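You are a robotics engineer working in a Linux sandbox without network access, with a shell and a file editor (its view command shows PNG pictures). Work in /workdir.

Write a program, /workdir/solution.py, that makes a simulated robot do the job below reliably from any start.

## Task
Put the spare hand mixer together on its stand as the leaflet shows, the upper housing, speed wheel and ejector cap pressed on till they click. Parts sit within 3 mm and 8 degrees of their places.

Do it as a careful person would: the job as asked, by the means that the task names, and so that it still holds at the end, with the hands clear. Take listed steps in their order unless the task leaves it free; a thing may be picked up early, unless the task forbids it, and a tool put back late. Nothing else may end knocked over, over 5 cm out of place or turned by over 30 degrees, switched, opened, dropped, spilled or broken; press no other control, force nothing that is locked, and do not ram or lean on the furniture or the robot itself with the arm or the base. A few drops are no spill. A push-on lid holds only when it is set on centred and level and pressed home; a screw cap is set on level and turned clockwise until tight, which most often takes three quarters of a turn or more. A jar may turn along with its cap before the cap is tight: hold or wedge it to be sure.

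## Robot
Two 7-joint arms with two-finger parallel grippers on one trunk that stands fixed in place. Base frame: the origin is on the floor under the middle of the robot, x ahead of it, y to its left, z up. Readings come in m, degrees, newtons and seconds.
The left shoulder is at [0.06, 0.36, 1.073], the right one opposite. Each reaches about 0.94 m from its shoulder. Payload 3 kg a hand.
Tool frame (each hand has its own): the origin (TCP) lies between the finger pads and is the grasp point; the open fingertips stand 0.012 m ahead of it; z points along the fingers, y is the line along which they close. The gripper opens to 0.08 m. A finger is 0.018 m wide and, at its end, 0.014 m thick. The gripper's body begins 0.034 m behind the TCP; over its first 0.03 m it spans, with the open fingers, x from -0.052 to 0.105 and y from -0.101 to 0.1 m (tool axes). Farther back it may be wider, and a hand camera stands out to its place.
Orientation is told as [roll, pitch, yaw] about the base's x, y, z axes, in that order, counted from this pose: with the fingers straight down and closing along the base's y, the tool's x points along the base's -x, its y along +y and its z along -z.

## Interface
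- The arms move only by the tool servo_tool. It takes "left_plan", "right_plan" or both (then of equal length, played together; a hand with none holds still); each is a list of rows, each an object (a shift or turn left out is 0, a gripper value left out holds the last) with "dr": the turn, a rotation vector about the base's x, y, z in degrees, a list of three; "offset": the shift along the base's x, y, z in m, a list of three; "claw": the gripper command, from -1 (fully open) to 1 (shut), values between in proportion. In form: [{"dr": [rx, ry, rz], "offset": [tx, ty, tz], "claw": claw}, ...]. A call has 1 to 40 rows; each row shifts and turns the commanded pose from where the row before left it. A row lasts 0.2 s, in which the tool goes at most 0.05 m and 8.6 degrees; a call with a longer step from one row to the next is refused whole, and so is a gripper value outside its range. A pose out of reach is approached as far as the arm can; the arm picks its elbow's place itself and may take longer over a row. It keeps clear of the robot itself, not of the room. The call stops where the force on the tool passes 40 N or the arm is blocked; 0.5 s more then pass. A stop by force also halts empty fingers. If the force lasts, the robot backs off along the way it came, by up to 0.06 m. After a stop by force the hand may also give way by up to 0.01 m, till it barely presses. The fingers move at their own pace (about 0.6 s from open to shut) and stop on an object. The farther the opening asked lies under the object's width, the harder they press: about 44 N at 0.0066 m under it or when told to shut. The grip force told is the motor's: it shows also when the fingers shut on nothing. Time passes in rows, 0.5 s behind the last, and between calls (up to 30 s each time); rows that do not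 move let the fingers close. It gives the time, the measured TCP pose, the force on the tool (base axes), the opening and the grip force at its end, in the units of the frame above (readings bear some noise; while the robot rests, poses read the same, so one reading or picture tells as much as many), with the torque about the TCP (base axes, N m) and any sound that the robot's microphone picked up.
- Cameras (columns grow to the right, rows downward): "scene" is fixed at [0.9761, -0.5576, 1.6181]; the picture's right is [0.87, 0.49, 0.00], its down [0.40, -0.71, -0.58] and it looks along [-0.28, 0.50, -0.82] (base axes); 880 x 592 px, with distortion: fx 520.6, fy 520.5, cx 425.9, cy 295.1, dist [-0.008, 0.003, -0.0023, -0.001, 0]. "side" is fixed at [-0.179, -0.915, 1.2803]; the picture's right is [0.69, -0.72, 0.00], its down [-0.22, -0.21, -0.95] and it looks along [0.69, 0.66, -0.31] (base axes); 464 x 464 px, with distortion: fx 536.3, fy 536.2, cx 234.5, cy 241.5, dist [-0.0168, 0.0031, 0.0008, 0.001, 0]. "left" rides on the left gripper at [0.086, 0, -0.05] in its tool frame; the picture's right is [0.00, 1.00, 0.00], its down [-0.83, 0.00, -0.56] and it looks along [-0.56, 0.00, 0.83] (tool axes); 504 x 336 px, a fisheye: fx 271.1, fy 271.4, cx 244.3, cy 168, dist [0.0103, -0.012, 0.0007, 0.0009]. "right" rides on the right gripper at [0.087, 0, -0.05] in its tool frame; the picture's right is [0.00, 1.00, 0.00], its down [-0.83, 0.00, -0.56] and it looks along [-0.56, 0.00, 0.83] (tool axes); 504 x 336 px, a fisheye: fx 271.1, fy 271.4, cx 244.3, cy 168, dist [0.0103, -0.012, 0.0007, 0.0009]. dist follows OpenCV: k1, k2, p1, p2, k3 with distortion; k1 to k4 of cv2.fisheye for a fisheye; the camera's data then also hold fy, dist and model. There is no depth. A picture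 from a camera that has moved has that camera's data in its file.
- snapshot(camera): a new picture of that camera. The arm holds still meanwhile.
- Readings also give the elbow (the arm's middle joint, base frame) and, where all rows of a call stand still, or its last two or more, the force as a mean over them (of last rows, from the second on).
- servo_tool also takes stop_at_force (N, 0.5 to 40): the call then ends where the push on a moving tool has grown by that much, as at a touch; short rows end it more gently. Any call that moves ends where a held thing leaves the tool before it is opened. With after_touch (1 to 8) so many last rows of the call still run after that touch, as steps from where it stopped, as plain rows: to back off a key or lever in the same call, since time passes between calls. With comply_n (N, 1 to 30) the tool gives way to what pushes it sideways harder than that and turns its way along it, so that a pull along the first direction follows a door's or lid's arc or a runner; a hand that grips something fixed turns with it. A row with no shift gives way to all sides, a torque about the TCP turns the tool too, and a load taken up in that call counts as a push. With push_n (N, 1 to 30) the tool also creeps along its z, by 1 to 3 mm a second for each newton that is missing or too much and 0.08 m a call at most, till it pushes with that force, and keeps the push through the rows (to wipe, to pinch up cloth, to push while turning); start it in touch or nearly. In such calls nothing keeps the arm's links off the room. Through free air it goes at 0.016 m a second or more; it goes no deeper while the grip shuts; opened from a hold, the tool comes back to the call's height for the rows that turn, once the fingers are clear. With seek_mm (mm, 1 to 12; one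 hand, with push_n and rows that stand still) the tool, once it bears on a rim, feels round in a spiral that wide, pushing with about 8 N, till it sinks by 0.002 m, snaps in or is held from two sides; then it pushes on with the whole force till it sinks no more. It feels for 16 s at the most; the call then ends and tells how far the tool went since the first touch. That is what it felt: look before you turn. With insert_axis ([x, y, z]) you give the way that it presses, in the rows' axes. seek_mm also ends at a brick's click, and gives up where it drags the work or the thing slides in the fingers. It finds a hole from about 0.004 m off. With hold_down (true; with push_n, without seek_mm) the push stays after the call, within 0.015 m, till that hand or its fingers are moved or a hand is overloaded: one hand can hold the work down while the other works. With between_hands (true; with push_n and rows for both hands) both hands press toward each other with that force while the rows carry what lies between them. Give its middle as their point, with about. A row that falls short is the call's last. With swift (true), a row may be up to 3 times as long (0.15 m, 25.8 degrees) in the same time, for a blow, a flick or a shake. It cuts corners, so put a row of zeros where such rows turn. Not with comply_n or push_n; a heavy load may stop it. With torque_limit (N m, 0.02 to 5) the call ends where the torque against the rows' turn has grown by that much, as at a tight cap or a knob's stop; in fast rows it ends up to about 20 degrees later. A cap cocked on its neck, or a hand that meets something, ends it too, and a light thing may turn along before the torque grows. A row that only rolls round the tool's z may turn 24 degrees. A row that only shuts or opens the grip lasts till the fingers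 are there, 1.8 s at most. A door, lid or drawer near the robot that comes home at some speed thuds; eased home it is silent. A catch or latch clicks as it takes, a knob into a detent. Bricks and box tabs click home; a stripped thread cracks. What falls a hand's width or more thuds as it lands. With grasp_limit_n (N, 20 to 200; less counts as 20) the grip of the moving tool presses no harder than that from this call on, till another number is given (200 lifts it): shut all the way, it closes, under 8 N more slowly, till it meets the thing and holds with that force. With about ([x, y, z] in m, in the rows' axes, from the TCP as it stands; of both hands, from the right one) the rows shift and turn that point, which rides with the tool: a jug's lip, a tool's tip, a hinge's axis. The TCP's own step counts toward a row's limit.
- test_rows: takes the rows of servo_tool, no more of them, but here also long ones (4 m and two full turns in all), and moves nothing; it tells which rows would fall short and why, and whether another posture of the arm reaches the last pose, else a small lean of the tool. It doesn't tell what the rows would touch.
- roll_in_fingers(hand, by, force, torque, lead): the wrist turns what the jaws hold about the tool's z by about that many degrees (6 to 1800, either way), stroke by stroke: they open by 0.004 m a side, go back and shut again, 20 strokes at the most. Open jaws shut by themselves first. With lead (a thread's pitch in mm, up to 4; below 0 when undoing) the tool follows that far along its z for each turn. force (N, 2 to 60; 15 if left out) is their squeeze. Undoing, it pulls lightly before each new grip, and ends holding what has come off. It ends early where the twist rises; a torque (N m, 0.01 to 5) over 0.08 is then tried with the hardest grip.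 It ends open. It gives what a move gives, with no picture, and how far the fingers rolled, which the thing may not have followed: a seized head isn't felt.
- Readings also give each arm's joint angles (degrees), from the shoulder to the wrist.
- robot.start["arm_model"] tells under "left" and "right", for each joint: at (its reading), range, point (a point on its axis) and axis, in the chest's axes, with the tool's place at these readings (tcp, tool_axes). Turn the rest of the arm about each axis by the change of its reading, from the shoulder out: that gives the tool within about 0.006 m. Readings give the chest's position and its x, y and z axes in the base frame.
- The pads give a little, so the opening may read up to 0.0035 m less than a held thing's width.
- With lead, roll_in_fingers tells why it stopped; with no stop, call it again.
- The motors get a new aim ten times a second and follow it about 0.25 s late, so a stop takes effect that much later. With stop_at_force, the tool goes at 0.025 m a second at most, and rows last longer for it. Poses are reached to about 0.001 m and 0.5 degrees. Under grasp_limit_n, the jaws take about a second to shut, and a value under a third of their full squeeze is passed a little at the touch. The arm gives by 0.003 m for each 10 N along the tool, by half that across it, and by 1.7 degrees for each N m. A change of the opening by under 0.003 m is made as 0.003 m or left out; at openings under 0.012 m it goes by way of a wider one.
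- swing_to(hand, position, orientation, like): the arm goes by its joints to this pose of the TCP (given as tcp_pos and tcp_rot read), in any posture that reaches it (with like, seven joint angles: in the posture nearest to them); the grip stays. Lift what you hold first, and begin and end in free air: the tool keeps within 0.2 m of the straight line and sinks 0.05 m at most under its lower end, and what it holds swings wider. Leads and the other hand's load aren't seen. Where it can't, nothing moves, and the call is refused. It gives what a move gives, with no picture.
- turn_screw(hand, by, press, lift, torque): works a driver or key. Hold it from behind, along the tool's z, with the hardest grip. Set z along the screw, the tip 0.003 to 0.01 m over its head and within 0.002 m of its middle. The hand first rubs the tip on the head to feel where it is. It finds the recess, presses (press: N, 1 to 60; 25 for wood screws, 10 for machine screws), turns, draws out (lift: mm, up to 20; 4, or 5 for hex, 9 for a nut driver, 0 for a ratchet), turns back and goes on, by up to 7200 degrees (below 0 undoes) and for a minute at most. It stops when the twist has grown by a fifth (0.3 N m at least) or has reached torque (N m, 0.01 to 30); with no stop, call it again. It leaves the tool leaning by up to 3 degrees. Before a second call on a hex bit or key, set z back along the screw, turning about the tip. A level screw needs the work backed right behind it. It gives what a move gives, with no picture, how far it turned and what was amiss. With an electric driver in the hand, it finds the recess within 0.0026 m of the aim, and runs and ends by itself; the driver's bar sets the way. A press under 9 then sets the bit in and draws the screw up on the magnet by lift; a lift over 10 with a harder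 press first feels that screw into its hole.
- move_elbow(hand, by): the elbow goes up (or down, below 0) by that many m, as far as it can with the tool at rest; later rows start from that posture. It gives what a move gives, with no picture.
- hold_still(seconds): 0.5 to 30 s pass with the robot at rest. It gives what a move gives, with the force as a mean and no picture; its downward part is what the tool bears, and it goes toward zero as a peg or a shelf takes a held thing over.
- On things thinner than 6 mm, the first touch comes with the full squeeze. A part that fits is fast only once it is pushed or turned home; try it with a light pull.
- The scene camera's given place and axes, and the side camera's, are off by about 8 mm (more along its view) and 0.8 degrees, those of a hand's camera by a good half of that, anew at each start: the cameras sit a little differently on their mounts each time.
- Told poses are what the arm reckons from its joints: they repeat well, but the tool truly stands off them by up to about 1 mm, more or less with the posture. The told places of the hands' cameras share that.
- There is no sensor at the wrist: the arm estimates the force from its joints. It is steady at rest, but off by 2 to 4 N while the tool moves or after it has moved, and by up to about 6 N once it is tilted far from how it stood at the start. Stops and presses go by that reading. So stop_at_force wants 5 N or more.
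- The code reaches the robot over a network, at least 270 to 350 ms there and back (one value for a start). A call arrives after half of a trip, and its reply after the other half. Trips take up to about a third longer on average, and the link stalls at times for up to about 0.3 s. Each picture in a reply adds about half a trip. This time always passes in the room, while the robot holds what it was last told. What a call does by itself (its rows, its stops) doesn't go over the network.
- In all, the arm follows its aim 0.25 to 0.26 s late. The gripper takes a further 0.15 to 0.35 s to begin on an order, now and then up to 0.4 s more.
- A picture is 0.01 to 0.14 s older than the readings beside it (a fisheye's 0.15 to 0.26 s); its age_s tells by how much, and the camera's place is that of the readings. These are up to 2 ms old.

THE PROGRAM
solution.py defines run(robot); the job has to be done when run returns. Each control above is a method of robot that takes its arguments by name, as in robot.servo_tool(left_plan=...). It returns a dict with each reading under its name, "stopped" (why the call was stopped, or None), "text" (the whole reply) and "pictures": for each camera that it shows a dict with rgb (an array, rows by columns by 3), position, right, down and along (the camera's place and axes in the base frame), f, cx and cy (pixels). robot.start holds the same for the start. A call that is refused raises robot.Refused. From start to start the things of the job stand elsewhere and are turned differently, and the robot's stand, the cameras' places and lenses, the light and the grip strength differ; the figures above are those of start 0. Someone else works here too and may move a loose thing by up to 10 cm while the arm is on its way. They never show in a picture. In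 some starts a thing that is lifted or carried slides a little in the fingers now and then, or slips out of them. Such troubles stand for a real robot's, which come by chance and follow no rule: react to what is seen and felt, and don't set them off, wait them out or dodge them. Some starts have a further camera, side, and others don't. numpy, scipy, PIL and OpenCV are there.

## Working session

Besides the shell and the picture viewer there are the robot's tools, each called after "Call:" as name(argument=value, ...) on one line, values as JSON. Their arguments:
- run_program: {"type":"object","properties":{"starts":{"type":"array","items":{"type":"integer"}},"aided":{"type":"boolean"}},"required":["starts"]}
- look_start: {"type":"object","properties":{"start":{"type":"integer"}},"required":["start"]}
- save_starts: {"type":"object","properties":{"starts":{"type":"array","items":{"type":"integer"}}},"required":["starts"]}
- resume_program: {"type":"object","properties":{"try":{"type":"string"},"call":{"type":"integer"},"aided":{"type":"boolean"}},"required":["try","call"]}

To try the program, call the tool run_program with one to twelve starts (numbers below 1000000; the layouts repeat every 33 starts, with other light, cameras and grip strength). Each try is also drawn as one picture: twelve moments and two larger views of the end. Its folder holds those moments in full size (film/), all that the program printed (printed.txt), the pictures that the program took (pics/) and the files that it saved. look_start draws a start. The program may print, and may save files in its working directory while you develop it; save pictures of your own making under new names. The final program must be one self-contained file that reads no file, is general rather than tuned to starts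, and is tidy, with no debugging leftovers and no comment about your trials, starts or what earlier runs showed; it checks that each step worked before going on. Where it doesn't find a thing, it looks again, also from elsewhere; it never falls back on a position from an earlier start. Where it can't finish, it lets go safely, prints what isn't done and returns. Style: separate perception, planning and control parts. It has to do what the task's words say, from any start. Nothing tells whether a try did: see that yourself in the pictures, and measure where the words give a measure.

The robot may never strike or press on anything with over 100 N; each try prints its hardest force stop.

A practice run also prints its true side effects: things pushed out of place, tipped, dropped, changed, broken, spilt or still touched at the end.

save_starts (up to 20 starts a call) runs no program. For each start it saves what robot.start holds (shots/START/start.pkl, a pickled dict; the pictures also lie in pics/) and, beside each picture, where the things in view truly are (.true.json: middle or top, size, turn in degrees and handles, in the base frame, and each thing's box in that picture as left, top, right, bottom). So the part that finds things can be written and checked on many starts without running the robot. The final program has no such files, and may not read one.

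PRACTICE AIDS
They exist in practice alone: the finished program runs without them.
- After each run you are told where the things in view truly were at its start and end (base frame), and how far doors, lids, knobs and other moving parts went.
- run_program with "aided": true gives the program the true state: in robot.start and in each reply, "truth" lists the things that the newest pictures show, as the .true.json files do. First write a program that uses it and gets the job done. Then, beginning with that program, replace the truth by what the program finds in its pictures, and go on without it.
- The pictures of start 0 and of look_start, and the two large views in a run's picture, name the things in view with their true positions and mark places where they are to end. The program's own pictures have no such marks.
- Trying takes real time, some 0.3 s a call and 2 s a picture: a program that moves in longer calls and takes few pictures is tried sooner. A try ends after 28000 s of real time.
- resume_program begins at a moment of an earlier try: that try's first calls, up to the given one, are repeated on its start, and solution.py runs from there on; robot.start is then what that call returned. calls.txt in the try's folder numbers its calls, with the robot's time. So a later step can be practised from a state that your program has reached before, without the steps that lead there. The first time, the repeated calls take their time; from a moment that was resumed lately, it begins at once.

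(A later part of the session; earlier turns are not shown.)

```bash
cd /workdir && cat src/c_shapes.py src/d_view.py
```

```text
# Each shape stands on its origin. The mixer's front, where the beaters go in, is toward -x.

def stand_shape():
    shape = Shape(2.5).box(256, 112, 1, 20, fillet=2.5, crease=0)
    shape.loft([oval(95, 44, 20), oval(97, 46, 28), oval(95, 44, 28), oval(93, 42, 20)],
               shift(-16), caps=(False, False))
    for y in (-28, 28):
        at = shift(102, y)
        shape.lathe([(9, 20), (9, 45.6), (5.4, 45.6), (3.5, 43.6), (3.5, 20)], at, caps=(False, False))
        shape.outline(circle(3.5, 43.6), at).outline(circle(9, 20), at)
    return shape


def board_shape():
    shape = Shape(2.5).box(220, 130, 0, 7.5, fillet=1, crease=0)
    for x in (-70, 10):
        shape.lathe([(7, 7.5), (7, 33.3)], shift(x, 35.5)).outline(circle(7, 7.5), shift(x, 35.5))
    for x in (-25, 35):
        shape.lathe([(7, 7.5), (7, 18)], shift(x, -40), crease=0, rim=0)
    return shape


def lower_housing_shape():
    wall = [(89.5, 38.5, 0), (92.3, 41.2, 3), (92.3, 41.2, 27.6), (88.6, 37.7, 27.9), (88.6, 37.7, 31.5),
            (87.9, 36.5, 33.8), (86, 34.9, 33.8), (86, 34.9, 26), (89, 38, 24), (89, 38, 4)]
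    shape = Shape(2.0).loft([oval(*level) for level in wall], caps=(True, False))
    for y in (-17.5, 17.5):
        shape.lathe([(7.9, 4), (7.9, 16.8), (4.3, 16.8), (4.3, 4)], shift(-50, y), caps=(False, False))
    for x, y, length, width, top in ((0, 0, 33.4, 51.4, 14.7), (74, 0, 19.2, 33.4, 15.6),
                                     (33.5, -19.5, 19.4, 21.4, 14.7), (33.5, 19.5, 19.4, 21.4, 14.7)):
        flaps = [(4, 4), (0, top), (3.4, top), (6.4, 4)]
        shape.loft([rectangle(length - less, width - less, z) for less, z in flaps], shift(x, y),
                   caps=(False, False), crease=0.5, rim=0.5)
    return shape


def upper_housing_shape():
    dome = [(0, 0, 0), (0.3, 0.4, 20), (2.6, 3.2, 34), (10.3, 9.5, 44), (22, 17, 48.5)]
    shape = Shape(2.0).loft([oval(92.2 - a, 41.2 - b, z, 4.15) for a, b, z in dome])

    def side(inset, y):
        bend = [[52 + (19 - inset) * np.cos(a), 74.4 + (19 - inset) * np.sin(a), y]
                for a in np.radians([0, 22, 45, 68, 90])]
        front, top, under = inset - 70, 93.4 - inset, 71 + inset
        return np.array([[71 - inset, under, y], *bend, [front + 3.6, top, y], [front, top - 3.6, y],
                         [front, under + 1, y], [front + 1, under, y]])

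    shape.loft([side(3.6, -12.9), side(0, -9.3), side(0, 9.3), side(3.6, 12.9)], turn(x=90), crease=0)
    for start, end in ((-70, -43.5), (49, 71)):
        shape.loft([rectangle(end - start, 25.8, z, 6) for z in (45.5, 74)], shift((start + end) / 2), crease=0)
    for x, radius, top in ((-56, 3.9, 102.7), (-20, 2.85, 101.8)):
        shape.lathe([(radius, 93.4), (radius, top - 1), (radius - 1, top)], shift(x), crease=3, rim=3)
        shape.outline(circle(radius, 93.4), shift(x), weight=3)
    return shape


def motor_shape():
    shape, axis = Shape(1.5).box(26, 44, 0, 36, fillet=2.5, crease=0), shift(z=18) @ turn(y=90)
    for x in (-18.1, 18.1):
        shape.box(9.7, 32.2, 13.3, 32.7, shift(x), fillet=3.8, crease=0)
    for radius, start, end in ((2.4, -66.3, -23), (6.8, 25, 39.7), (2.2, 39.7, 58), (16.2, 58, 59.6)):
        shape.lathe([(radius, start), (radius, end)], axis)
    for angle in range(0, 180, 30):
        shape.box(32.4, 1, 48, 58, axis @ turn(z=angle), crease=0, rim=0)
    return shape


def wheel_shape():
    return Shape(1.0).lathe([(4, 0), (4, 12), (14.4, 12), (14.4, 19.6), (6.5, 19.6), (6.5, 31), (4, 31),
                             (4, 41.8), (2.2, 43.6)], count=24)


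def brush_shape():
    shape = Shape(1.0).box(12, 14, 0, 36, fillet=1, crease=0)
    for side in (-90, 90):
        shape.outline(rectangle(6.2, 8.4, 7), shift(z=17.7) @ turn(x=side))
    return shape


def switch_shape():
    return Shape(1.0).box(12, 26, 0, 33.6, crease=0.3).box(6, 7.8, 33.6, 38.8).outline(rectangle(6, 7.8, 33.6))


def yoke_shape():
    shape = Shape(1.0).box(18, 56, 0, 8.3).lathe([(3.45, 8), (3.45, 22.2), (1.7, 24)])
    return shape.outline(circle(4.8, 8.3), shift(y=-17.5)).outline(circle(4.8, 8.3), shift(y=17.5))


def spring_shape():
    return Shape(0.7).lathe([(6.3, 0), (6.5, 0.8), (6.5, 15), (6.3, 15.8)], crease=0)


def cap_shape():
    return Shape(0.8).lathe([(8.9, 0), (8.9, 14.3), (7.8, 15.3), (5.75, 16.5), (2.9, 17.6)], crease=0)


def speed_wheel_shape():
    return Shape(0.8).lathe([(10.6, 0), (10.6, 12), (9, 13.5)], crease=0)


def beater_shape():
    shape = Shape(1.5).lathe([(3, 0), (3, 74)], count=12, crease=2, rim=2)
    loop = np.array([[21.3 * np.sin(a), 0, 106 - 34.3 * np.cos(a)] for a in np.radians(np.arange(0, 361, 30))])
    for quarter in (turn(), turn(z=90)):
        for start, end in zip(loop, loop[1:]):
            run = end - start
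            at = quarter @ shift(*start) @ turn(y=np.degrees(np.arctan2(run[0], run[2])))
            shape.lathe([(1.5, 0), (1.5, np.linalg.norm(run))], at, count=6, caps=(False, False), crease=0, rim=0.5)
    return shape


def finger_shape():
    """A finger in the tool frame, with its pad's face at y = 0; only the pad's outline is looked for."""
    shape = Shape(0.7).loft([rectangle(16, 14, z) for z in (-5.4, 9.45)], shift(y=7), crease=0, rim=0)
    shape.loft([rectangle(21, 14, -34) + [0, 20, 0], rectangle(18, 7, -5.7) + [0, 11.5, 0]], crease=0, rim=0)
    for x in (-8.6, 8.6):
        face = [np.sign(x), 0, 0]
        shape.line([x, 1.2, 9.75], [x, 8.5, 9.75], face).line([x, 9.35, -4.7], [x, 9.3, 8.75], face)
        shape.line([-x, 1, -5.7], [-x, 7.05, -5.7], face).line([0.85 * x, 8.1, -5.7], [-0.85 * x, 8.05, -5.7], face)
    return shape


def leaflet_shape():
    return Shape(5.0).loft([rectangle(420, 3, 0), rectangle(420, 3, 257) + [0, 149, 0]])


# Colours are ranges of log(red / green), log(blue / green) and log(brightness), less those of the table top.
GREEN = ((-0.90, -0.25), (-0.10, 0.20), (-2.5, 0.4))
LIGHT_BLUE = ((-0.50, -0.25), (0.30, 0.48), (-0.7, 0.3))
DARK_BLUE = ((-0.90, -0.20), (0.47, 1.00), (-2.0, 0.1))
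RED = ((0.38, 1.40), (-0.20, 0.25), (-2.0, 0.3))
COPPER = ((0.29, 0.90), (-1.80, -0.20), (-1.8, 0.5))
BRASS = ((0.09, 0.34), (-1.80, -0.30), (-1.8, 0.6))
YELLOW = ((-0.10, 0.12), (-1.00, -0.20), (-1.5, 0.5))
GREY = ((-0.22, -0.01), (0.07, 0.33), (-1.6, -0.15))
BLACK = ((-0.15, 0.12), (-0.08, 0.28), (-2.8, -0.75))
WHITE = ((-0.14, -0.02), (0.05, 0.23), (-0.4, 0.9))
STEEL = ((-0.27, -0.02), (0.04, 0.31), (-1.8, 0.9))


class Kind:
    """A kind of thing and how to know it. Its first colour is the one that it is searched by."""

    def __init__(self, name, shape, colours, period=360, twin=None):
        self.name, self.shape, self.colours = name, shape, colours
        self.period = period    # the turn about z after which it is the same; 0 if it is round
        self.spins = [turn(z=angle) for angle in range(0, 360, period or 15)]
        self.look_alikes = [np.eye(4)]
        if twin:                # a turn about its middle after which it has nearly the same outline
            self.look_alikes.append(shift(*shape.middle) @ turn(z=twin) @ shift(*-shape.middle))


LEAFLET = Kind("leaflet", leaflet_shape(), [WHITE])
BOARD = Kind("drying board", board_shape(), [LIGHT_BLUE], twin=180)
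STAND = Kind("stand", stand_shape(), [GREY, BLACK], twin=180)
LOWER = Kind("lower housing", lower_housing_shape(), [GREEN], twin=180)
MOTOR = Kind("motor", motor_shape(), [COPPER, GREY, WHITE, BLACK], twin=180)
WHEEL = Kind("worm wheel", wheel_shape(), [YELLOW], 0)
BRUSH = Kind("brush holder", brush_shape(), [BRASS], 180, twin=90)
SWITCH = Kind("speed switch", switch_shape(), [BLACK, RED], 180, twin=90)
YOKE = Kind("ejector yoke", yoke_shape(), [DARK_BLUE], 180)
SPRING = Kind("ejector spring", spring_shape(), [STEEL], 0)
UPPER = Kind("upper housing", upper_housing_shape(), [WHITE, GREY], twin=180)
CAP = Kind("ejector cap", cap_shape(), [RED], 0)
DIAL = Kind("speed wheel", speed_wheel_shape(), [GREY, BLACK], 0)
BEATER = Kind("beater", beater_shape(), [STEEL], 90)
FINGER = Kind("finger", finger_shape(), [BLACK])

BOARD_WARE = (BEATER, WHEEL, SPRING)
BOARD_TOP = 8.0
BOARD_SOCKETS = [(-70, 35.5, BOARD_TOP), (10, 35.5, BOARD_TOP)]

TABLE_HEIGHT = 740.0                            # a first guess, which the survey corrects
WORK_AREA = np.array([[545, -680], [1060, 480]])

# How far a pose may be off: along and about x, y and z of its frame.
RESTING = (20, 20, 0.1, 0.1, 0.1, 20)
LEANING = (20, 20, 0.1, 1, 1, 20)
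SETTLED = (2, 2, 0.1, 0.05, 0.05, 2)
GRIPPED = (1.5, 0.3, 0.3, 0.3, 0.5, 0.5)
SLID = (5, 0.5, 5, 1, 8, 1)


class Body:
    """A thing with a pose and a belief about it, in the base frame or on a carrier: a hand or another body."""

    def __init__(self, kind, pose, carrier=None, spread=RESTING):
        self.kind, self.pose, self.carrier = kind, pose, carrier
        self.height = None      # of its origin in its frame, if it is known to stand upright there
        self.believe(spread)

    def stand_at(self, height):
        self.height = height
        self.pose = self.resting_pose()
        return self

    def resting_pose(self):
        return self.pose if self.height is None else upright(self.pose, self.height)

    def believe(self, spread):
        self.prior, self.spread = self.pose, np.array(spread, float)
        return self

    @property
    def held(self):
        return isinstance(self.carrier, str)

    def frame(self, tools=None):
        if isinstance(self.carrier, Body):
            return self.carrier.placed(tools)
        return np.eye(4) if self.carrier is None else tools[self.carrier]

    def placed(self, tools=None):
        return self.frame(tools) @ self.pose

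    def centre(self, tools=None):
        return apply(self.placed(tools), self.kind.shape.middle)


# ======================================================================================
# Perception
# ======================================================================================

GAMMA = 1.6
MARGIN = 64     # the widest search in a picture, in pixels


def camera_pose(picture):
    pose = shift(*1000 * np.array(picture["position"]))
    pose[:3, :3] = Rotation.from_matrix(np.array([picture[k] for k in ("right", "down", "along")]).T).as_matrix()
    return pose


def sample(image, pixels):
    """The image's values at a two-dimensional array of pixels."""
    pixels = pixels.astype(np.float32)
    return cv2.remap(image, pixels[..., 0], pixels[..., 1], cv2.INTER_LINEAR, borderMode=cv2.BORDER_REPLICATE)


class Camera(Body):
    """A camera's place on its hand or in the room, and the tint that the table top has in its pictures."""

    def __init__(self, picture, hand=None, tool=np.eye(4)):
        self.told = inverse(tool) @ camera_pose(picture)
        self.table_tint = None
        super().__init__(None, self.told, hand, (5, 5, 5, 0.5, 0.5, 0.5))


class View:
    """One picture, with its camera and the poses of both tools at the time."""

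    def __init__(self, picture, camera, tools, opening=None):
        self.camera, self.tools = camera, dict(tools)
        self.size = np.array(picture["rgb"].shape[1::-1])
        self.focal = np.array([picture["f"], picture.get("fy", picture["f"])])
        self.centre = np.array([picture["cx"], picture["cy"]])
        self.fisheye = picture.get("model") == "fisheye"
        self.dist = np.array(picture.get("dist", [0.0] * 5), float)
        rgb = picture["rgb"].astype(np.float32)
        self.smooth = cv2.GaussianBlur(rgb, (0, 0), 0.7)
        self.light = cv2.GaussianBlur((rgb / 255) ** GAMMA, (0, 0), 0.7)
        self.grain = max(0.8, float(np.percentile(np.linalg.norm(np.diff(self.smooth, axis=1), axis=2), 35)))
        self.fingers, self.masks = [], {}
        if camera.carrier:
            self.tools[camera.carrier] = camera_pose(picture) @ inverse(camera.told)
            self.fingers = [Body(FINGER, turn(z=a) @ shift(y=opening / 2), camera.carrier) for a in (0, 180)]

    @property
    def pose(self):
        return self.camera.placed(self.tools)

    @property
    def eye(self):
        return self.pose[:3, 3]

    def project(self, points):
        local = apply(inverse(self.pose), points)
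        flat, depth, k = local[..., :2], local[..., 2:], self.dist
        if self.fisheye:
            radius = np.maximum(np.linalg.norm(flat, axis=-1, keepdims=True), 1e-9)
            angle = np.minimum(np.arctan2(radius, depth), 1.5)
            flat = flat / radius * angle * np.polyval([k[3], k[2], k[1], k[0], 1], angle ** 2)
        else:
            flat = np.clip(flat / np.maximum(depth, 1.0), -2, 2)
            square = np.sum(flat ** 2, axis=-1, keepdims=True)
            cross = 2 * flat[..., :1] * flat[..., 1:]
            flat = (flat * np.polyval([k[4], k[1], k[0], 1], square)
                    + cross * k[[2, 3]] + (square + 2 * flat ** 2) * k[[3, 2]])
        return flat * self.focal + self.centre

    def rays(self, pixels):
        flat, k = (np.asarray(pixels, float) - self.centre) / self.focal, self.dist
        if self.fisheye:
            bent = np.maximum(np.linalg.norm(flat, axis=-1, keepdims=True), 1e-9)
            angle = bent
            for _ in range(3):
                angle = bent / np.polyval([k[3], k[2], k[1], k[0], 1], angle ** 2)
            local = np.concatenate([flat / bent * np.sin(angle), np.cos(angle)], axis=-1)
        else:
            flat = flat / np.polyval([k[4], k[1], k[0], 1], np.sum(flat ** 2, axis=-1, keepdims=True))
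            local = unit(np.concatenate([flat, np.ones_like(flat[..., :1])], axis=-1))
        return local @ self.pose[:3, :3].T

    def on_level(self, pixels, z):
        """Where the rays through these pixels meet the height z."""
        rays = self.rays(pixels)
        return self.eye + rays * (z - self.eye[2]) / np.minimum(rays[..., 2:], -1e-3)

    def shows(self, pixels, border=3):
        inside = np.all((pixels >= border) & (pixels <= self.size - 1 - border), axis=-1)
        return inside & (np.linalg.norm((pixels - self.centre) / self.focal, axis=-1) < 1.0)

    def scale(self, point):
        """Pixels for each mm at this point."""
        return self.focal[0] / np.linalg.norm(point - self.eye)

    def over_table(self, z):
        """The pixels whose rays meet the height z over the work area."""
        pixels = np.dstack(np.meshgrid(*map(np.arange, self.size)))
        points = self.on_level(pixels, z)[..., :2]
        return np.all((points > WORK_AREA[0]) & (points < WORK_AREA[1]), axis=2) & self.shows(pixels)

    def covered(self, bodies):
        """The pixels that these bodies take up."""
        mask = np.zeros(self.size[::-1], np.uint8)
        for body in bodies:
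            pose = body.placed(self.tools)
            for solid in body.kind.shape.solids:
                cv2.fillConvexPoly(mask, cv2.convexHull(self.project(apply(pose, solid)).round().astype(np.int32)), 1)
        return mask

    @cached_property
    def ridges(self):
        """For each of eight directions, how surely each pixel lies on an edge across that direction."""
        dx, dy = (cv2.Sobel(self.smooth, cv2.CV_32F, *order) / (8 * self.grain) for order in ((1, 0), (0, 1)))
        xx, xy, yy = (np.sum(a * b, axis=2) for a, b in ((dx, dx), (dx, dy), (dy, dy)))
        maps = []
        for angle in np.arange(8) * np.pi / 8:
            c, s = float(np.cos(angle)), float(np.sin(angle))
            square = np.maximum(c * c * xx + 2 * c * s * xy + s * s * yy, 0)
            crest = np.maximum(np.sqrt(square) - cv2.GaussianBlur(np.sqrt(square), (0, 0), 2.5), 0)
            value = crest ** 2 / (crest ** 2 + 2) * (square / (xx + yy + 1e-6)) ** 3
            maps.append(np.pad(cv2.GaussianBlur(value, (0, 0), 0.8), MARGIN))
        return np.array(maps)

    @cached_property
    def tints(self):
        """Each pixel's colour against that of the table top, which cancels the light and the camera's cast."""
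        red, green, blue = np.moveaxis(np.log(self.smooth + 4), 2, 0)
        tints = np.dstack([red - green, blue - green, np.log(self.smooth.mean(axis=2) + 4)])
        if self.camera.table_tint is None:
            self.camera.table_tint = np.median(tints[self.over_table(TABLE_HEIGHT)], axis=0)
        table = self.camera.table_tint.copy()
        bare = np.all(np.abs(tints[..., :2] - table[:2]) < 0.03, axis=2)
        if bare.mean() > 0.03:
            table[2] = np.median(tints[bare, 2])
        return tints - table

    def coloured(self, colours):
        """The pixels that have one of these colours."""
        key = tuple(colours)
        if key not in self.masks:
            ranges = [cv2.inRange(self.tints, *np.array(colour).T) for colour in colours]
            self.masks[key] = (np.max(ranges, axis=0) > 0).astype(np.float32)
        return self.masks[key]
```

```bash
cd /workdir && cat src/e_fit.py src/f_find.py src/g_bench.py
```

```text
class Edges:
    """The edges of a body that a view shows, and where the picture has them."""

    def __init__(self, view, body, others=(), most=3000):
        self.view, self.body = view, body
        pose, shape = body.placed(view.tools), body.kind.shape
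        facing = shape.edges_seen_from(apply(inverse(pose), view.eye))
        points, tangents, weights, outward = (values[::len(values) // most + 1] for values in facing)
        keep = ~shape.hides(apply(inverse(pose), view.eye), points)
        whole = weights[keep].sum()
        keep &= view.shows(view.project(apply(pose, points)))
        for blocker in (*others, *view.fingers):
            if blocker is not body:
                back = inverse(blocker.placed(view.tools))
                keep[keep] = ~blocker.kind.shape.hides(apply(back, view.eye), apply(back @ pose, points[keep]))
        self.points, self.in_sight = points[keep], weights[keep].sum() / (whole + 1e-9)
        world = apply(pose, self.points)
        self.pixels = view.project(world)
        run = view.project(world + 0.5 * tangents[keep] @ pose[:3, :3].T) - self.pixels
        self.weights = weights[keep] * np.minimum(1, np.linalg.norm(run, axis=1) * shape.spacing / 1.5)
        self.along = unit(run)
        self.across = self.along[:, ::-1] * [1, -1]
        out = view.project(world + 0.5 * outward[keep] @ pose[:3, :3].T) - self.pixels
        self.inward = -self.across * np.sign(np.sum(out * self.across, axis=1, keepdims=True))
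        self.found, self.trust = np.zeros(len(world)), np.zeros(len(world))

    def mean(self, values):
        return np.tensordot(self.weights.astype(np.float32), values, 1) / (self.weights.sum() + 1e-3)

    def strengths(self, offsets):
        """How sharply the colour changes across each edge point, at these offsets in pixels."""
        ends = np.r_[offsets - 0.25, offsets[-1] + 0.25]
        line = self.pixels[:, None] + ends[None, :, None] * self.across[:, None]
        profile = sum(sample(self.view.light, line + k * self.along[:, None]) for k in (-1.2, 0, 1.2)) / 3
        gain = 255 / GAMMA * (profile.mean(axis=1, keepdims=True) + 0.005) ** (1 / GAMMA - 1)
        return np.linalg.norm(np.diff(profile, axis=1) * gain, axis=2) * 2 / self.view.grain

    def match(self, reach):
        """Picks the likeliest picture edge within reach pixels of each point."""
        if len(self.points):
            offsets = np.arange(-np.ceil(reach) - 0.5, np.ceil(reach) + 0.75, 0.5)
            strength = self.strengths(offsets)
            before, middle, after = strength[:, :-2], strength[:, 1:-1], strength[:, 2:]
            crest = (middle >= before) & (middle > after)
            value = crest * middle ** 2 / (middle ** 2 + 25) * middle ** 0.25
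            best = np.argmax(value * np.exp(-(offsets[1:-1] / reach) ** 2), axis=1)
            a, b, c, crest = (v[np.arange(len(best)), best] for v in (before, middle, after, crest))
            self.found = offsets[1:-1][best] + 0.25 * crest * (a - c) / np.minimum(a - 2 * b + c, -1e-6)
            self.trust = crest * b ** 2 / (b ** 2 + 25)
        return self

    def assume(self, pixel_shift):
        self.found, self.trust = self.across @ pixel_shift, np.ones(len(self.points))
        return self

    def scores(self, reach, by_colour=True):
        """The evidence for the edges, and for the body's colour inside them, under each shift of the picture."""
        def windows(image, pixels, *layer):
            column, row = (np.round(pixels).astype(int) + MARGIN - reach).T
            return sliding_window_view(image, (2 * reach + 1,) * 2, axis=(-2, -1))[(*layer, row, column)]

        direction = np.round(np.arctan2(self.across[:, 1], self.across[:, 0]) / np.pi * 8).astype(int) % 8
        scores = self.mean(windows(self.view.ridges, self.pixels, direction))
        if by_colour:
            mask = np.pad(self.view.coloured(self.body.kind.colours), MARGIN)
            inside, outside = (self.mean(windows(mask, self.pixels + k * self.inward)) for k in (2, -2))
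            scores = scores + 0.4 * inside - 0.2 * outside
        return scores

    def misses(self):
        """The distances in pixels to the matched edges, the points, and the distances' slopes by them."""
        world = apply(self.body.placed(self.view.tools), self.points)
        moved = self.view.project(world + np.r_[np.zeros((1, 3)), 0.1 * np.eye(3)][:, None])
        offset = np.sum((moved - self.pixels) * self.across, axis=2)
        return offset[0] - self.found, world, (offset[1:] - offset[0]).T / 0.1

    def support(self):
        """The share of the edges that the picture confirms."""
        self.match(2)
        return float(self.mean(self.trust * np.exp(-(self.found / 1.2) ** 2)))

    def likeness(self):
        """From 0 to 1: how well the picture shows this body here, by its edges and its colours."""
        colours, rim = self.body.kind.colours, self.inward.any(axis=1)
        if self.weights.sum() < 5 or not rim.any():
            return 0.0
        if STEEL in colours:
            return self.support()
        inside, outside = (sample(self.view.coloured(colours), (self.pixels + k * self.inward)[None])[0]
                           for k in (2, -4))
        within = self.view.covered([self.body])
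        beyond = rim & (sample(within, (self.pixels - 4 * self.inward)[None])[0] == 0)
        spill = outside[beyond].mean() if beyond.any() else 0.0
        return float(self.support() * min(1.0, self.mean(inside) / 0.6) * min(1.0, 1.3 - spill))


def pose_slopes(slopes, points, body, tools):
    """The slopes of picture distances by a shift and a turn of the body in its frame."""
    origin, axes = body.placed(tools)[:3, 3], body.frame(tools)[:3, :3]
    return np.c_[slopes @ axes, np.radians(np.cross(points - origin, slopes)) @ axes]


def solve(matched, unknowns, tolerance=100.0):
    """Moves the unknown bodies and cameras so that the edges come to lie where they were found."""
    slot = {unknown: slice(6 * i, 6 * i + 6) for i, unknown in enumerate(unknowns)}
    firmness = np.concatenate([unknown.spread ** -2 for unknown in unknowns])
    for _ in range(3):
        normal = np.diag(firmness)
        pull = firmness * np.concatenate([difference(u.prior, u.pose) for u in unknowns])
        for edges in matched:
            miss, world, slopes = edges.misses()
            jacobian = np.zeros((len(miss), len(pull)))
            for unknown, sign in ((edges.body, 1), (edges.view.camera, -1)):
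                if unknown in slot:
                    jacobian[:, slot[unknown]] = sign * pose_slopes(slopes, world, unknown, edges.view.tools)
            weight = edges.weights * edges.trust / (1 + (miss / tolerance) ** 2) ** 2
            normal += jacobian.T @ (jacobian * weight[:, None])
            pull -= jacobian.T @ (weight * miss)
        step = np.linalg.solve(normal, pull)
        for unknown in unknowns:
            unknown.pose = nudged(unknown.pose, step[slot[unknown]])


def fit(sightings, unknowns, others=(), reaches=(4, 3, 2, 2)):
    """Matches and solves the (view, body) sightings in turn, each time within fewer pixels."""
    for reach in reaches:
        solve([Edges(view, body, others).match(reach) for view, body in sightings], unknowns, 0.35 * reach)


def peak(scores):
    """The shift at which a square of scores is highest, and that score."""
    row, column = np.unravel_index(np.argmax(scores), scores.shape)
    return np.array([column, row]) - len(scores) // 2, scores[row, column]


def find_mount(view):
    """Finds how a hand's camera sits on its mount, from the two finger pads in its picture."""
    camera, reach, guesses = view.camera, 45, []
    for along in range(-15, 16, 3):
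        camera.pose = camera.told @ shift(z=along)
        pads = [Edges(view, finger) for finger in view.fingers]
        scores = [pad.scores(reach, by_colour=False) for pad in pads]
        guesses.append((*peak(sum(ndimage.maximum_filter(s, 5) for s in scores)), camera.pose, pads, scores))
    common, _, camera.pose, pads, scores = max(guesses, key=lambda guess: guess[1])
    column, row = common + reach
    for pad, score in zip(pads, scores):
        pad.assume(common + peak(np.pad(score, 3)[row:row + 7, column:column + 7])[0])
    solve(pads, [camera])
    fit([(view, finger) for finger in view.fingers], [camera])
    return min(Edges(view, finger).support() for finger in view.fingers)


def aligned(view, body, others, reach):
    """The score and the edges of the body under the best shift of the picture by up to reach mm."""
    edges = Edges(view, body, others, most=400)
    pixels = int(np.clip(reach * view.scale(body.centre(view.tools)), 2, MARGIN - 4))
    offset, score = peak(edges.scores(pixels, by_colour=STEEL not in body.kind.colours))
    return score * min(1, 2 * edges.in_sight), edges.assume(offset)


def likeness(views, body, others):
    """How well the views show the body where it is believed to be; nearer and freer views count more."""
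    seen = [Edges(view, body, others) for view in views]
    weights = np.array([edges.weights.sum() * edges.in_sight + 1e-6 for edges in seen])
    sight = min(1, 3 * max(edges.in_sight for edges in seen))
    return sight * float(weights @ [edges.likeness() for edges in seen] / weights.sum())


def best_match(view, body, poses, others, reach, keep=3):
    """Tries the body at these poses, each within reach mm, refines the best and tells how like it is."""
    tried = []
    for body.pose in poses:
        tried.append((*aligned(view, body, others, reach), body.pose))
    results = []
    for _, edges, pose in sorted(tried, key=lambda t: -t[0])[:keep]:
        body.pose = body.prior = pose
        solve([edges], [body])
        fit([(view, body)], [body], others)
        results.append((likeness([view], body, others), body.pose, pose))
    value, body.pose, body.prior = max(results, key=lambda result: result[0])
    return value


def colour_spots(view, kind, level, others):
    """Where patches of the kind's colour and size lie over the table, the clearest first."""
    shape, cell = kind.shape, 2.0
    ground = np.meshgrid(*(np.arange(low, high, cell) for low, high in WORK_AREA.T))
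    points = np.dstack([*ground, np.full_like(ground[0], level + min(0.6 * shape.bounds[1, 2], 40))])
    pixels = view.project(points)
    free = 1 - cv2.dilate(view.covered([*others, *view.fingers]), np.ones((5, 5), np.uint8))
    mask = sample(view.coloured(kind.colours[:1]) * free, pixels) * view.shows(pixels)
    width = (12 if kind is MOTOR else min(0.4 * shape.radius, 60)) / cell
    narrow, wide = (cv2.GaussianBlur(mask, (0, 0), k * width, borderType=cv2.BORDER_CONSTANT) for k in (1, 2))
    response = narrow - 0.8 * wide
    peaks = (response == ndimage.maximum_filter(response, int(3 * width) + 1)) & (response > 0.02)
    return list(points[peaks][np.argsort(-response[peaks])])


def recognise(view, kind, spots, level, others, rests=(np.eye(4),)):
    """The thing of this kind that best fits one of the spots, resting on the level in one of these ways."""
    shape, poses = kind.shape, []
    for rest in rests:
        for yaw in np.arange(0, max(kind.period, 1) if lean(rest) < 1 else 360, np.clip(600 / shape.radius, 6, 20)):
            pose = shift(z=level) @ turn(z=yaw) @ rest
            middle = apply(pose, shape.middle)
            poses += [shift(*spot[:2] - middle[:2]) @ pose for spot in spots]
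    if kind is LEAFLET:
        poses = [pose for pose in poses if pose[0, 1] > 0.7]    # its page faces the robot
    body = Body(kind, np.eye(4), spread=LEANING if kind is BEATER else RESTING)
    return body if poses and best_match(view, body, poses, others, 6 + 0.3 * shape.radius, 5) > 0.2 else None


class Bench:
    """What is known about the things on the table."""

    SURE = 0.4      # the likeness from which a thing counts as seen

    def __init__(self):
        self.level = TABLE_HEIGHT
        self.bodies = []

    def all(self, kind):
        return [body for body in self.bodies if body.kind is kind]

    def discover(self, views, kind):
        """Looks in the views for one more thing of this kind, where such things stand at first."""
        board = self.all(BOARD)[0] if kind in BOARD_WARE else None
        level = self.level + (BOARD_TOP if board else 0)
        guesses = []
        for view in views:
            if kind is BEATER:
                spots = [spot for spot in apply(board.pose, BOARD_SOCKETS)
                         if all(np.linalg.norm(spot - other.pose[:3, 3]) > 30 for other in self.all(BEATER))]
            else:
                spots = colour_spots(view, kind, level, [body for body in self.bodies if body is not board])
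            if board:
                spots = [spot for spot in spots if board.kind.shape.spans(apply(inverse(board.pose), spot))]
            guesses.append(recognise(view, kind, spots[:3], level, self.bodies))
        return self.adopt(views, [guess for guess in guesses if guess])

    def adopt(self, views, guesses):
        """Takes in the guess, or a look-alike of it, that all views agree with best."""
        results, tried = [], []
        for guess in guesses:
            for twin in guess.kind.look_alikes:
                body = Body(guess.kind, guess.pose @ twin, spread=guess.spread)
                if all(np.abs(difference(body.pose, pose)).max() > 4 for pose in tried):
                    tried.append(body.pose)
                    fit([(view, body) for view in views], [body], self.bodies, (6, 4, 3, 2))
                    results.append((likeness(views, body, self.bodies), body))
        value, body = max(results, key=lambda result: result[0], default=(0.0, None))
        self.dbg = sorted([round(r[0], 2) for r in results])[::-1]
        if value < self.SURE:
            return None
        self.bodies.append(body)
        return body

    def calibrate(self, views, anchors):
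        """Fits the cameras' mounts, and the table's height, to large things that are seen from several places."""
        unknowns = [*{view.camera: None for view in views}, *anchors]
        for anchor in anchors:
            anchor.believe((20, 20, 10, 0.05, 0.05, 20))
        pads = [(view, finger) for view in views for finger in view.fingers]
        sightings = [(view, anchor) for view in views for anchor in anchors if Edges(view, anchor).in_sight > 0.4]
        solve([Edges(*pad).match(2) for pad in pads]
              + [aligned(view, anchor, self.bodies, 15)[1] for view, anchor in sightings], unknowns, 3)
        fit(pads + sightings, unknowns, self.bodies, (4, 3, 2, 2, 2))
        level = np.mean([anchor.pose[2, 3] for anchor in anchors])
        if abs(level - self.level) > 2.5:
            self.level = level
        for anchor in anchors:
            anchor.stand_at(self.level).believe((20, 20, 0.05, 0.02, 0.02, 20))
        fit(pads + sightings, unknowns, self.bodies, (2, 2))

    def refind(self, view, body):
        """Finds a resting thing anew near its believed place; it is left as it was if it is not there."""
        believed, kind = body.pose, body.kind
        yaws = [0] if kind.period == 0 else np.array([-2, -1, 0, 1, 2]) * np.clip(400 / kind.shape.radius, 4, 15)
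        body.believe(LEANING if kind in (BEATER, WHEEL) else RESTING)
        results = []
        for twin in kind.look_alikes:
            poses = [nudged(believed, [0, 0, 0, 0, 0, yaw]) @ twin for yaw in yaws]
            results.append((best_match(view, body, poses, self.bodies, 12, keep=2), body.pose))
        value, body.pose = max(results, key=lambda result: result[0])
        self.dbg = [round(r[0], 2) for r in results]
        if value < self.SURE:
            body.pose = believed
        return value >= self.SURE

    def refit(self, view, body, spread, prior=None):
        """Corrects the pose of a thing that is near its believed place, and tells how like it is."""
        believed = body.pose
        if Edges(view, body, self.bodies).in_sight < 0.15:
            return 0.0
        body.believe(spread)
        value = best_match(view, body, [body.resting_pose() if prior is None else prior], self.bodies, 5)
        self.dbg = [round(value, 2)]
        if value < 0.3:
            body.pose = believed
        return value
```

```bash
cd /workdir && cat src/h_plan.py
```

```text
# ======================================================================================
# Planning
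# ======================================================================================


class Step(NamedTuple):
    """One part's place in the assembly."""
    kind: Kind
    parent: Kind
    seat: np.ndarray        # its pose on the parent
    entry: float            # the height over the seat at which it meets its pocket, pin or lip
    fall: float = 0.0       # how far over the seat it may be let go, where the fingers cannot follow it
    clicks: bool = False


STEPS = [
    Step(LOWER, STAND, shift(-16, 0, 20), 8.0),
    Step(MOTOR, LOWER, shift(0, 0, 4), 10.7, fall=7),
    Step(WHEEL, LOWER, shift(-50, 17.5, 6), 10.8, fall=6),
    Step(WHEEL, LOWER, shift(-50, -17.5, 6), 10.8, fall=6),
    Step(BRUSH, LOWER, shift(33.5, 19.5, 4), 10.7, fall=7),
    Step(BRUSH, LOWER, shift(33.5, -19.5, 4), 10.7, fall=7),
    Step(SWITCH, LOWER, shift(74, 0, 4), 11.6, fall=7),
    Step(YOKE, LOWER, shift(-50, 0, 38), 11.6),
    Step(SPRING, YOKE, shift(0, 0, 8.5), 15.5),
    Step(UPPER, LOWER, shift(0, 0, 27.6), 6.2, clicks=True),
    Step(CAP, UPPER, shift(-56, 0, 94), 8.7, clicks=True),
    Step(DIAL, UPPER, shift(-20, 0, 94), 7.8, clicks=True),
    Step(BEATER, STAND, shift(102, 28, 20), 25.6),
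    Step(BEATER, STAND, shift(102, -28, 20), 25.6),
]


class Grasp(NamedTuple):
    pose: np.ndarray        # of the tool, in the part's frame
    width: float
    cost: float

    @property
    def approach_opening(self):
        return min(80.0, self.width + 15)

    @property
    def release_opening(self):
        return min(80.0, self.width + 8)


def pinches(points, yaws, width, tilts=(0, -8, 8, -15, 15, -22, 22, -30, 30), cost=0.0):
    """Grasps of a width at these points; the first point and the first tilt are liked best."""
    return [Grasp(pointing(*point, yaw, tilt), width, cost + 0.2 * (point != points[0]) + (tilt - tilts[0]) ** 2 / 500)
            for point in points for yaw in yaws for tilt in tilts]


GRASPS = {
    LOWER: pinches([(-5, -38, 30), (-20, -38, 30), (-5, 38, 30), (-20, 38, 30)], (0, 180), 6.5),
    MOTOR: pinches([(0, 0, 38)], (0, 180), 44),
    WHEEL: pinches([(0, 0, 35.5)], (0,), 13),
    BRUSH: pinches([(0, 0, 38.5), (-2.5, 0, 38.5), (2.5, 0, 38.5)], (0,), 14)
    + pinches([(0, 0, 38.5)], (90,), 12, cost=0.5),
    SWITCH: pinches([(0, 0, 36), (-2.5, 0, 36), (2.5, 0, 36)], (0,), 26) + pinches([(0, 0, 36)], (90,), 12, cost=0.5),
    YOKE: pinches([(0, 0, 14.5), (0, 0, 16)], (90,), 18),
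    SPRING: pinches([(0, 0, 17)], (0,), 13),
    UPPER: pinches([(5, 0, 86), (-10, 0, 86), (25, 0, 86)], (180,), 26) + pinches([(5, 0, 86)], (0,), 26, cost=2),
    CAP: pinches([(0, 0, 15), (0, 0, 16.5)], (0,), 17.8),
    DIAL: pinches([(0, 0, 14.5), (0, 0, 16)], (0,), 21),
    BEATER: pinches([(0, 0, 112)], (0,), 45, (50, 42, 58, 70, 80, 90))
    + pinches([(0, 0, 50)], (0, -10, 10, -20, 20, -30, 30, 45), 6, (-90, -85)),
}


def hand_boxes(opening, width=None):
    """The low and high corners of boxes round the hand; with a width, the fingers' way to it is included."""
    inner, outer = (opening if width is None else width) / 2, opening / 2
    finger = np.array([[[-9, inner, -6], [9, outer + 14, 12.5]], [[-9.5, inner + 8, -15], [9.5, outer + 19, -6]],
                       [[-10, inner + 9, -25], [10, outer + 23, -15]], [[-11, inner + 11, -34], [11, outer + 27, -25]]])
    body = [[[-32, -102, -110], [32, 102, -34]], [[-52, -30, -80], [-32, 30, -34]],
            [[32, -25, -90], [105, 25, -34]], [[-50, -50, -260], [50, 50, -110]]]
    return np.concatenate([finger, np.sort(finger * [1, -1, 1], axis=1), body])


def hand_body(tool, opening):
    """A hand as an obstacle for the other."""
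    shape = Shape(2.5)
    for low, high in hand_boxes(opening):
        shape.box(*(high - low)[:2], low[2], high[2], shift(*(high + low)[:2] / 2))
    return Body(Kind("hand", shape, []), tool)


def gap(tool, boxes, body, horizon=20.0):
    """The distance from the boxes to the body, up to the horizon; below 0 where they cut into it."""
    shape, local, least = body.kind.shape, inverse(tool) @ body.placed(), horizon
    middle = apply(local, shape.middle)
    near = np.linalg.norm(middle - np.clip(middle, boxes[:, 0], boxes[:, 1]), axis=1) < shape.radius + horizon
    points = local[:3, :3] @ shape.cloud.T + local[:3, 3:] if near.any() else None
    for low, high in boxes[near]:
        close = points[:, (points[2] > low[2] - least - 20) & (points[2] < high[2] + max(least, 0))]
        outside = np.maximum(low[:, None] - close, close - high[:, None])
        distances = np.linalg.norm(np.maximum(outside, 0), axis=0) + np.minimum(outside.max(axis=0), 0)
        least = distances.min(initial=least)
    return least


def lowest(tool, boxes):
    """The height of each box's lowest corner."""
    return tool[2, 3] + (boxes * tool[2, :3]).min(axis=1).sum(axis=1)


def crowding(tool, boxes, bodies, level, room):
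    """The cost of having less than so much room round the hand; infinite where it would touch."""
    heights = lowest(tool, boxes) - level
    if heights.min() < 0.8 or heights[8:].min() < 6:
        return np.inf
    cost = 0.0
    for body in bodies:
        free = gap(tool, boxes, body, room)
        if free < 0.3:
            return np.inf
        cost += 4 * (1 - free / room) ** 2
    return cost


class Linkage:
    """An arm's joints, to tell in what posture and how easily it reaches a pose."""

    EASY = np.array([0.0, 35, 0, 95, 0, 50, -45])
    STRAIGHT_ELBOW = 36.0

    def __init__(self, model, chest):
        self.at, self.limits = np.array(model["at"], float), np.array(model["range"], float)
        self.limits[3, 0] = self.STRAIGHT_ELBOW
        self.points, self.axes = apply(chest, 1000 * np.array(model["point"])), unit(model["axis"]) @ chest[:3, :3].T
        self.tool = shift(*apply(chest, 1000 * np.array(model["tcp"])))
        self.tool[:3, :3] = Rotation.from_matrix(chest[:3, :3] @ np.transpose(model["tool_axes"])).as_matrix()

    def forward(self, joints):
        """The tool's poses, and the joints' points and axes, for rows of joint angles."""
        poses, points, axes = np.tile(np.eye(4), (len(joints), 1, 1)), [], []
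        for point, axis, change in zip(self.points, self.axes, (joints - self.at).T):
            points.append(poses[:, :3, :3] @ point + poses[:, :3, 3])
            axes.append(poses[:, :3, :3] @ axis)
            poses[:, :3, :3] = poses[:, :3, :3] @ Rotation.from_rotvec(np.outer(change, axis), degrees=True).as_matrix()
            poses[:, :3, 3] = points[-1] - poses[:, :3, :3] @ point
        return poses @ self.tool, np.stack(points, axis=1), np.stack(axes, axis=1)

    def solve(self, goals):
        """Joint angles for these poses, and a cost of the strain in each that is infinite out of reach."""
        goals = np.array(goals)
        joints = np.tile(self.EASY, (len(goals), 1))
        joints[:, 0] = np.degrees(np.arctan2(*(goals[:, :2, 3] - self.points[0, :2]).T[::-1]))
        twist = self.forward(joints)[0][:, :3, :3].transpose(0, 2, 1) @ goals[:, :3, :3]
        joints[:, 6] += np.degrees(np.arctan2(twist[:, 1, 0] - twist[:, 0, 1], twist[:, 0, 0] + twist[:, 1, 1]))
        for _ in range(30):
            poses, points, axes = self.forward(joints)
            twist = Rotation.from_matrix(goals[:, :3, :3] @ poses[:, :3, :3].transpose(0, 2, 1)).as_rotvec()
            error = np.c_[goals[:, :3, 3] - poses[:, :3, 3], 200 * twist]
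            slopes = np.concatenate([np.cross(axes, poses[:, None, :3, 3] - points), 200 * axes], axis=2)
            normal = slopes.transpose(0, 2, 1) @ slopes + 200 * np.eye(6)
            step = np.degrees(slopes @ np.linalg.solve(normal, error[..., None]))[..., 0]
            joints += step * np.minimum(1, 15 / np.abs(step).max(axis=1, keepdims=True).clip(1e-9))
            joints[:, :6] = np.clip(joints[:, :6], *self.limits[:6].T)
        joints[:, 6] = wrap(joints[:, 6] - self.limits[6].mean()) + self.limits[6].mean()
        margins = np.minimum(joints - self.limits[:, 0], self.limits[:, 1] - joints)
        strain = 10 * np.sum(np.maximum(0, 1 - margins / [35, 25, 35, 35, 35, 40, 60]) ** 2, axis=1)
        reached = (np.linalg.norm(error, axis=1) < 1) & np.all(margins > [10, 8, 10, 10, 10, 10, 20], axis=1)
        return joints, np.where(reached, strain, np.inf)


class Choice(NamedTuple):
    """A tool pose at which to take or to leave a part."""
    cost: float
    tool: np.ndarray = None
    grasp: Grasp = None
    fall: float = 0.0


def cheapest(choices, appraise):
    """The best of the choices after an appraisal that can only add to their costs."""
    best = Choice(np.inf)
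    for choice in sorted(choices, key=lambda c: c.cost):
        if choice.cost >= best.cost:
            break
        best = min(best, appraise(choice), key=lambda c: c.cost)
    return best


class Planner:
    """Chooses grasps, postures and ways for one arm."""

    def __init__(self, bench, linkage):
        self.bench, self.linkage = bench, linkage

    def others(self, part):
        return [body for body in self.bench.bodies if body is not part and not body.held]

    def reachable(self, choices):
        """The choices that the arm reaches from above or from the side, with the strain added to their costs."""
        choices = [choice for choice in choices if choice.tool[2, 2] < 0.15]
        strains = self.linkage.solve([choice.tool for choice in choices])[1] if choices else []
        return [c._replace(cost=c.cost + strain) for c, strain in zip(choices, strains) if strain < np.inf]

    def takings(self, part, grasps):
        """All ways to lay these grasps on the part; the hand may lean sideways to reach a large part far out."""
        rolls = (0, -5, 5, -10, 10, -15, 15, -20, 20) if part.kind is UPPER else (0,)
        return self.reachable(Choice(grasp.cost + abs(roll) / 6, part.placed() @ spin @ grasp.pose @ turn(x=roll), grasp)
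                              for grasp in grasps for spin in part.kind.spins for roll in rolls)

    def leavings(self, part, grasps, goal):
        return self.reachable(Choice(0.0, goal @ spin @ grasp.pose, grasp) for grasp in grasps for spin in part.kind.spins)

    def appraise_taking(self, part, choice):
        opening, width = choice.grasp.approach_opening, choice.grasp.width
        if gap(choice.tool, hand_boxes(opening), part, 1) < 0:
            return Choice(np.inf)
        cost = crowding(choice.tool, hand_boxes(opening, width), self.others(part), self.bench.level, 12)
        return choice._replace(cost=choice.cost + cost)

    def appraise_leaving(self, part, choice, most_fall):
        """Adds the cost of the crowding, at the best height to let go."""
        boxes = hand_boxes(choice.grasp.release_opening, choice.grasp.width)

        def crowded(low):
            cost = crowding(shift(z=low.fall) @ low.tool, boxes, self.others(part), self.bench.level, 4)
            return low._replace(cost=low.cost + cost)

        falls = np.linspace(0, most_fall, int(np.ceil(most_fall / 1.5)) + 1)
        return cheapest([choice._replace(cost=choice.cost + 0.5 * fall, fall=fall) for fall in falls], crowded)

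    def leave(self, part, grasp, goal, most_fall=0.0):
        """The best tool pose to set the part down at the goal with this grasp."""
        return cheapest(self.leavings(part, [grasp], goal), lambda c: self.appraise_leaving(part, c, most_fall))

    def leaving_costs(self, part, grasps, goal, most_fall=0.0):
        """A function that tells what it costs to set the part down at the goal with one of these grasps."""
        leavings, known = self.leavings(part, grasps, goal), {}

        def cost(grasp):
            if id(grasp) not in known:
                known[id(grasp)] = cheapest([choice for choice in leavings if choice.grasp is grasp],
                                            lambda c: self.appraise_leaving(part, c, most_fall)).cost
            return known[id(grasp)]

        return cost

    def take(self, part, sequel):
        """The best tool pose to take the part; sequel tells the cost of going on with a grasp."""
        def appraise(choice):
            cost = choice.cost + sequel(choice.grasp)
            return self.appraise_taking(part, choice._replace(cost=cost)) if cost < np.inf else Choice(np.inf)

        return cheapest(self.takings(part, GRASPS[part.kind]), appraise)

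    def viewpoint(self, target, distances=(170, 220, 280), avoid=()):
        """A tool pose from which the camera looks down on the target past the fingers."""
        choices = []
        for far in distances:
            for yaw in range(-90, 91, 30):
                for tilt in (0, -15, 15):
                    tool = pointing(*target, yaw, tilt) @ shift(0.5 * far - 86, 0, 50 - 0.866 * far)
                    cost = distances.index(far) + abs(yaw) / 60 + abs(tilt) / 30
                    if all(angle_between(tool[:3, 0], other[:3, 0]) > 45 for other in avoid):
                        choices.append(Choice(cost, tool))

        def appraise(choice):
            return choice._replace(cost=choice.cost + crowding(choice.tool, hand_boxes(30), self.others(None),
                                                               self.bench.level + 40, 25) * 3)

        return cheapest(self.reachable(choices), appraise).tool

    def route(self, joints, start, goal, boxes, floor):
        """Poses from start to goal: up, across as low as is clear and over the floor, and down."""
        aim = self.linkage.solve([goal])[0][0]
        count = int(max(distance(start, goal) / 20, np.abs(aim - joints).max() / 4)) + 3
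        shares = (1 - np.cos(np.linspace(0, np.pi, count))) / 2
        across = self.linkage.forward(joints + np.outer(shares, aim - joints))[0]
        first, last = (np.r_[0, 0, 0, difference(*pair)[3:]] for pair in ((start, across[0]), (goal, across[-1])))
        across = np.array([nudged(pose, first + share * (last - first)) for pose, share in zip(across, shares)])
        bodies = self.others(None)
        for height in np.arange(min(start[2, 3], goal[2, 3]), self.bench.level + 330, 12):
            ends = [np.r_[pose[:2, 3], max(pose[2, 3], height)] for pose in (start, goal)]
            across[:, :3, 3] = ends[0] + np.outer(shares, ends[1] - ends[0])
            if (all(lowest(pose, boxes).min() > floor for pose in across)
                    and all(gap(pose, boxes, body, 15) >= 15 for pose in across for body in bodies)):
                break
        return [across[0], *across, across[-1], goal]
```

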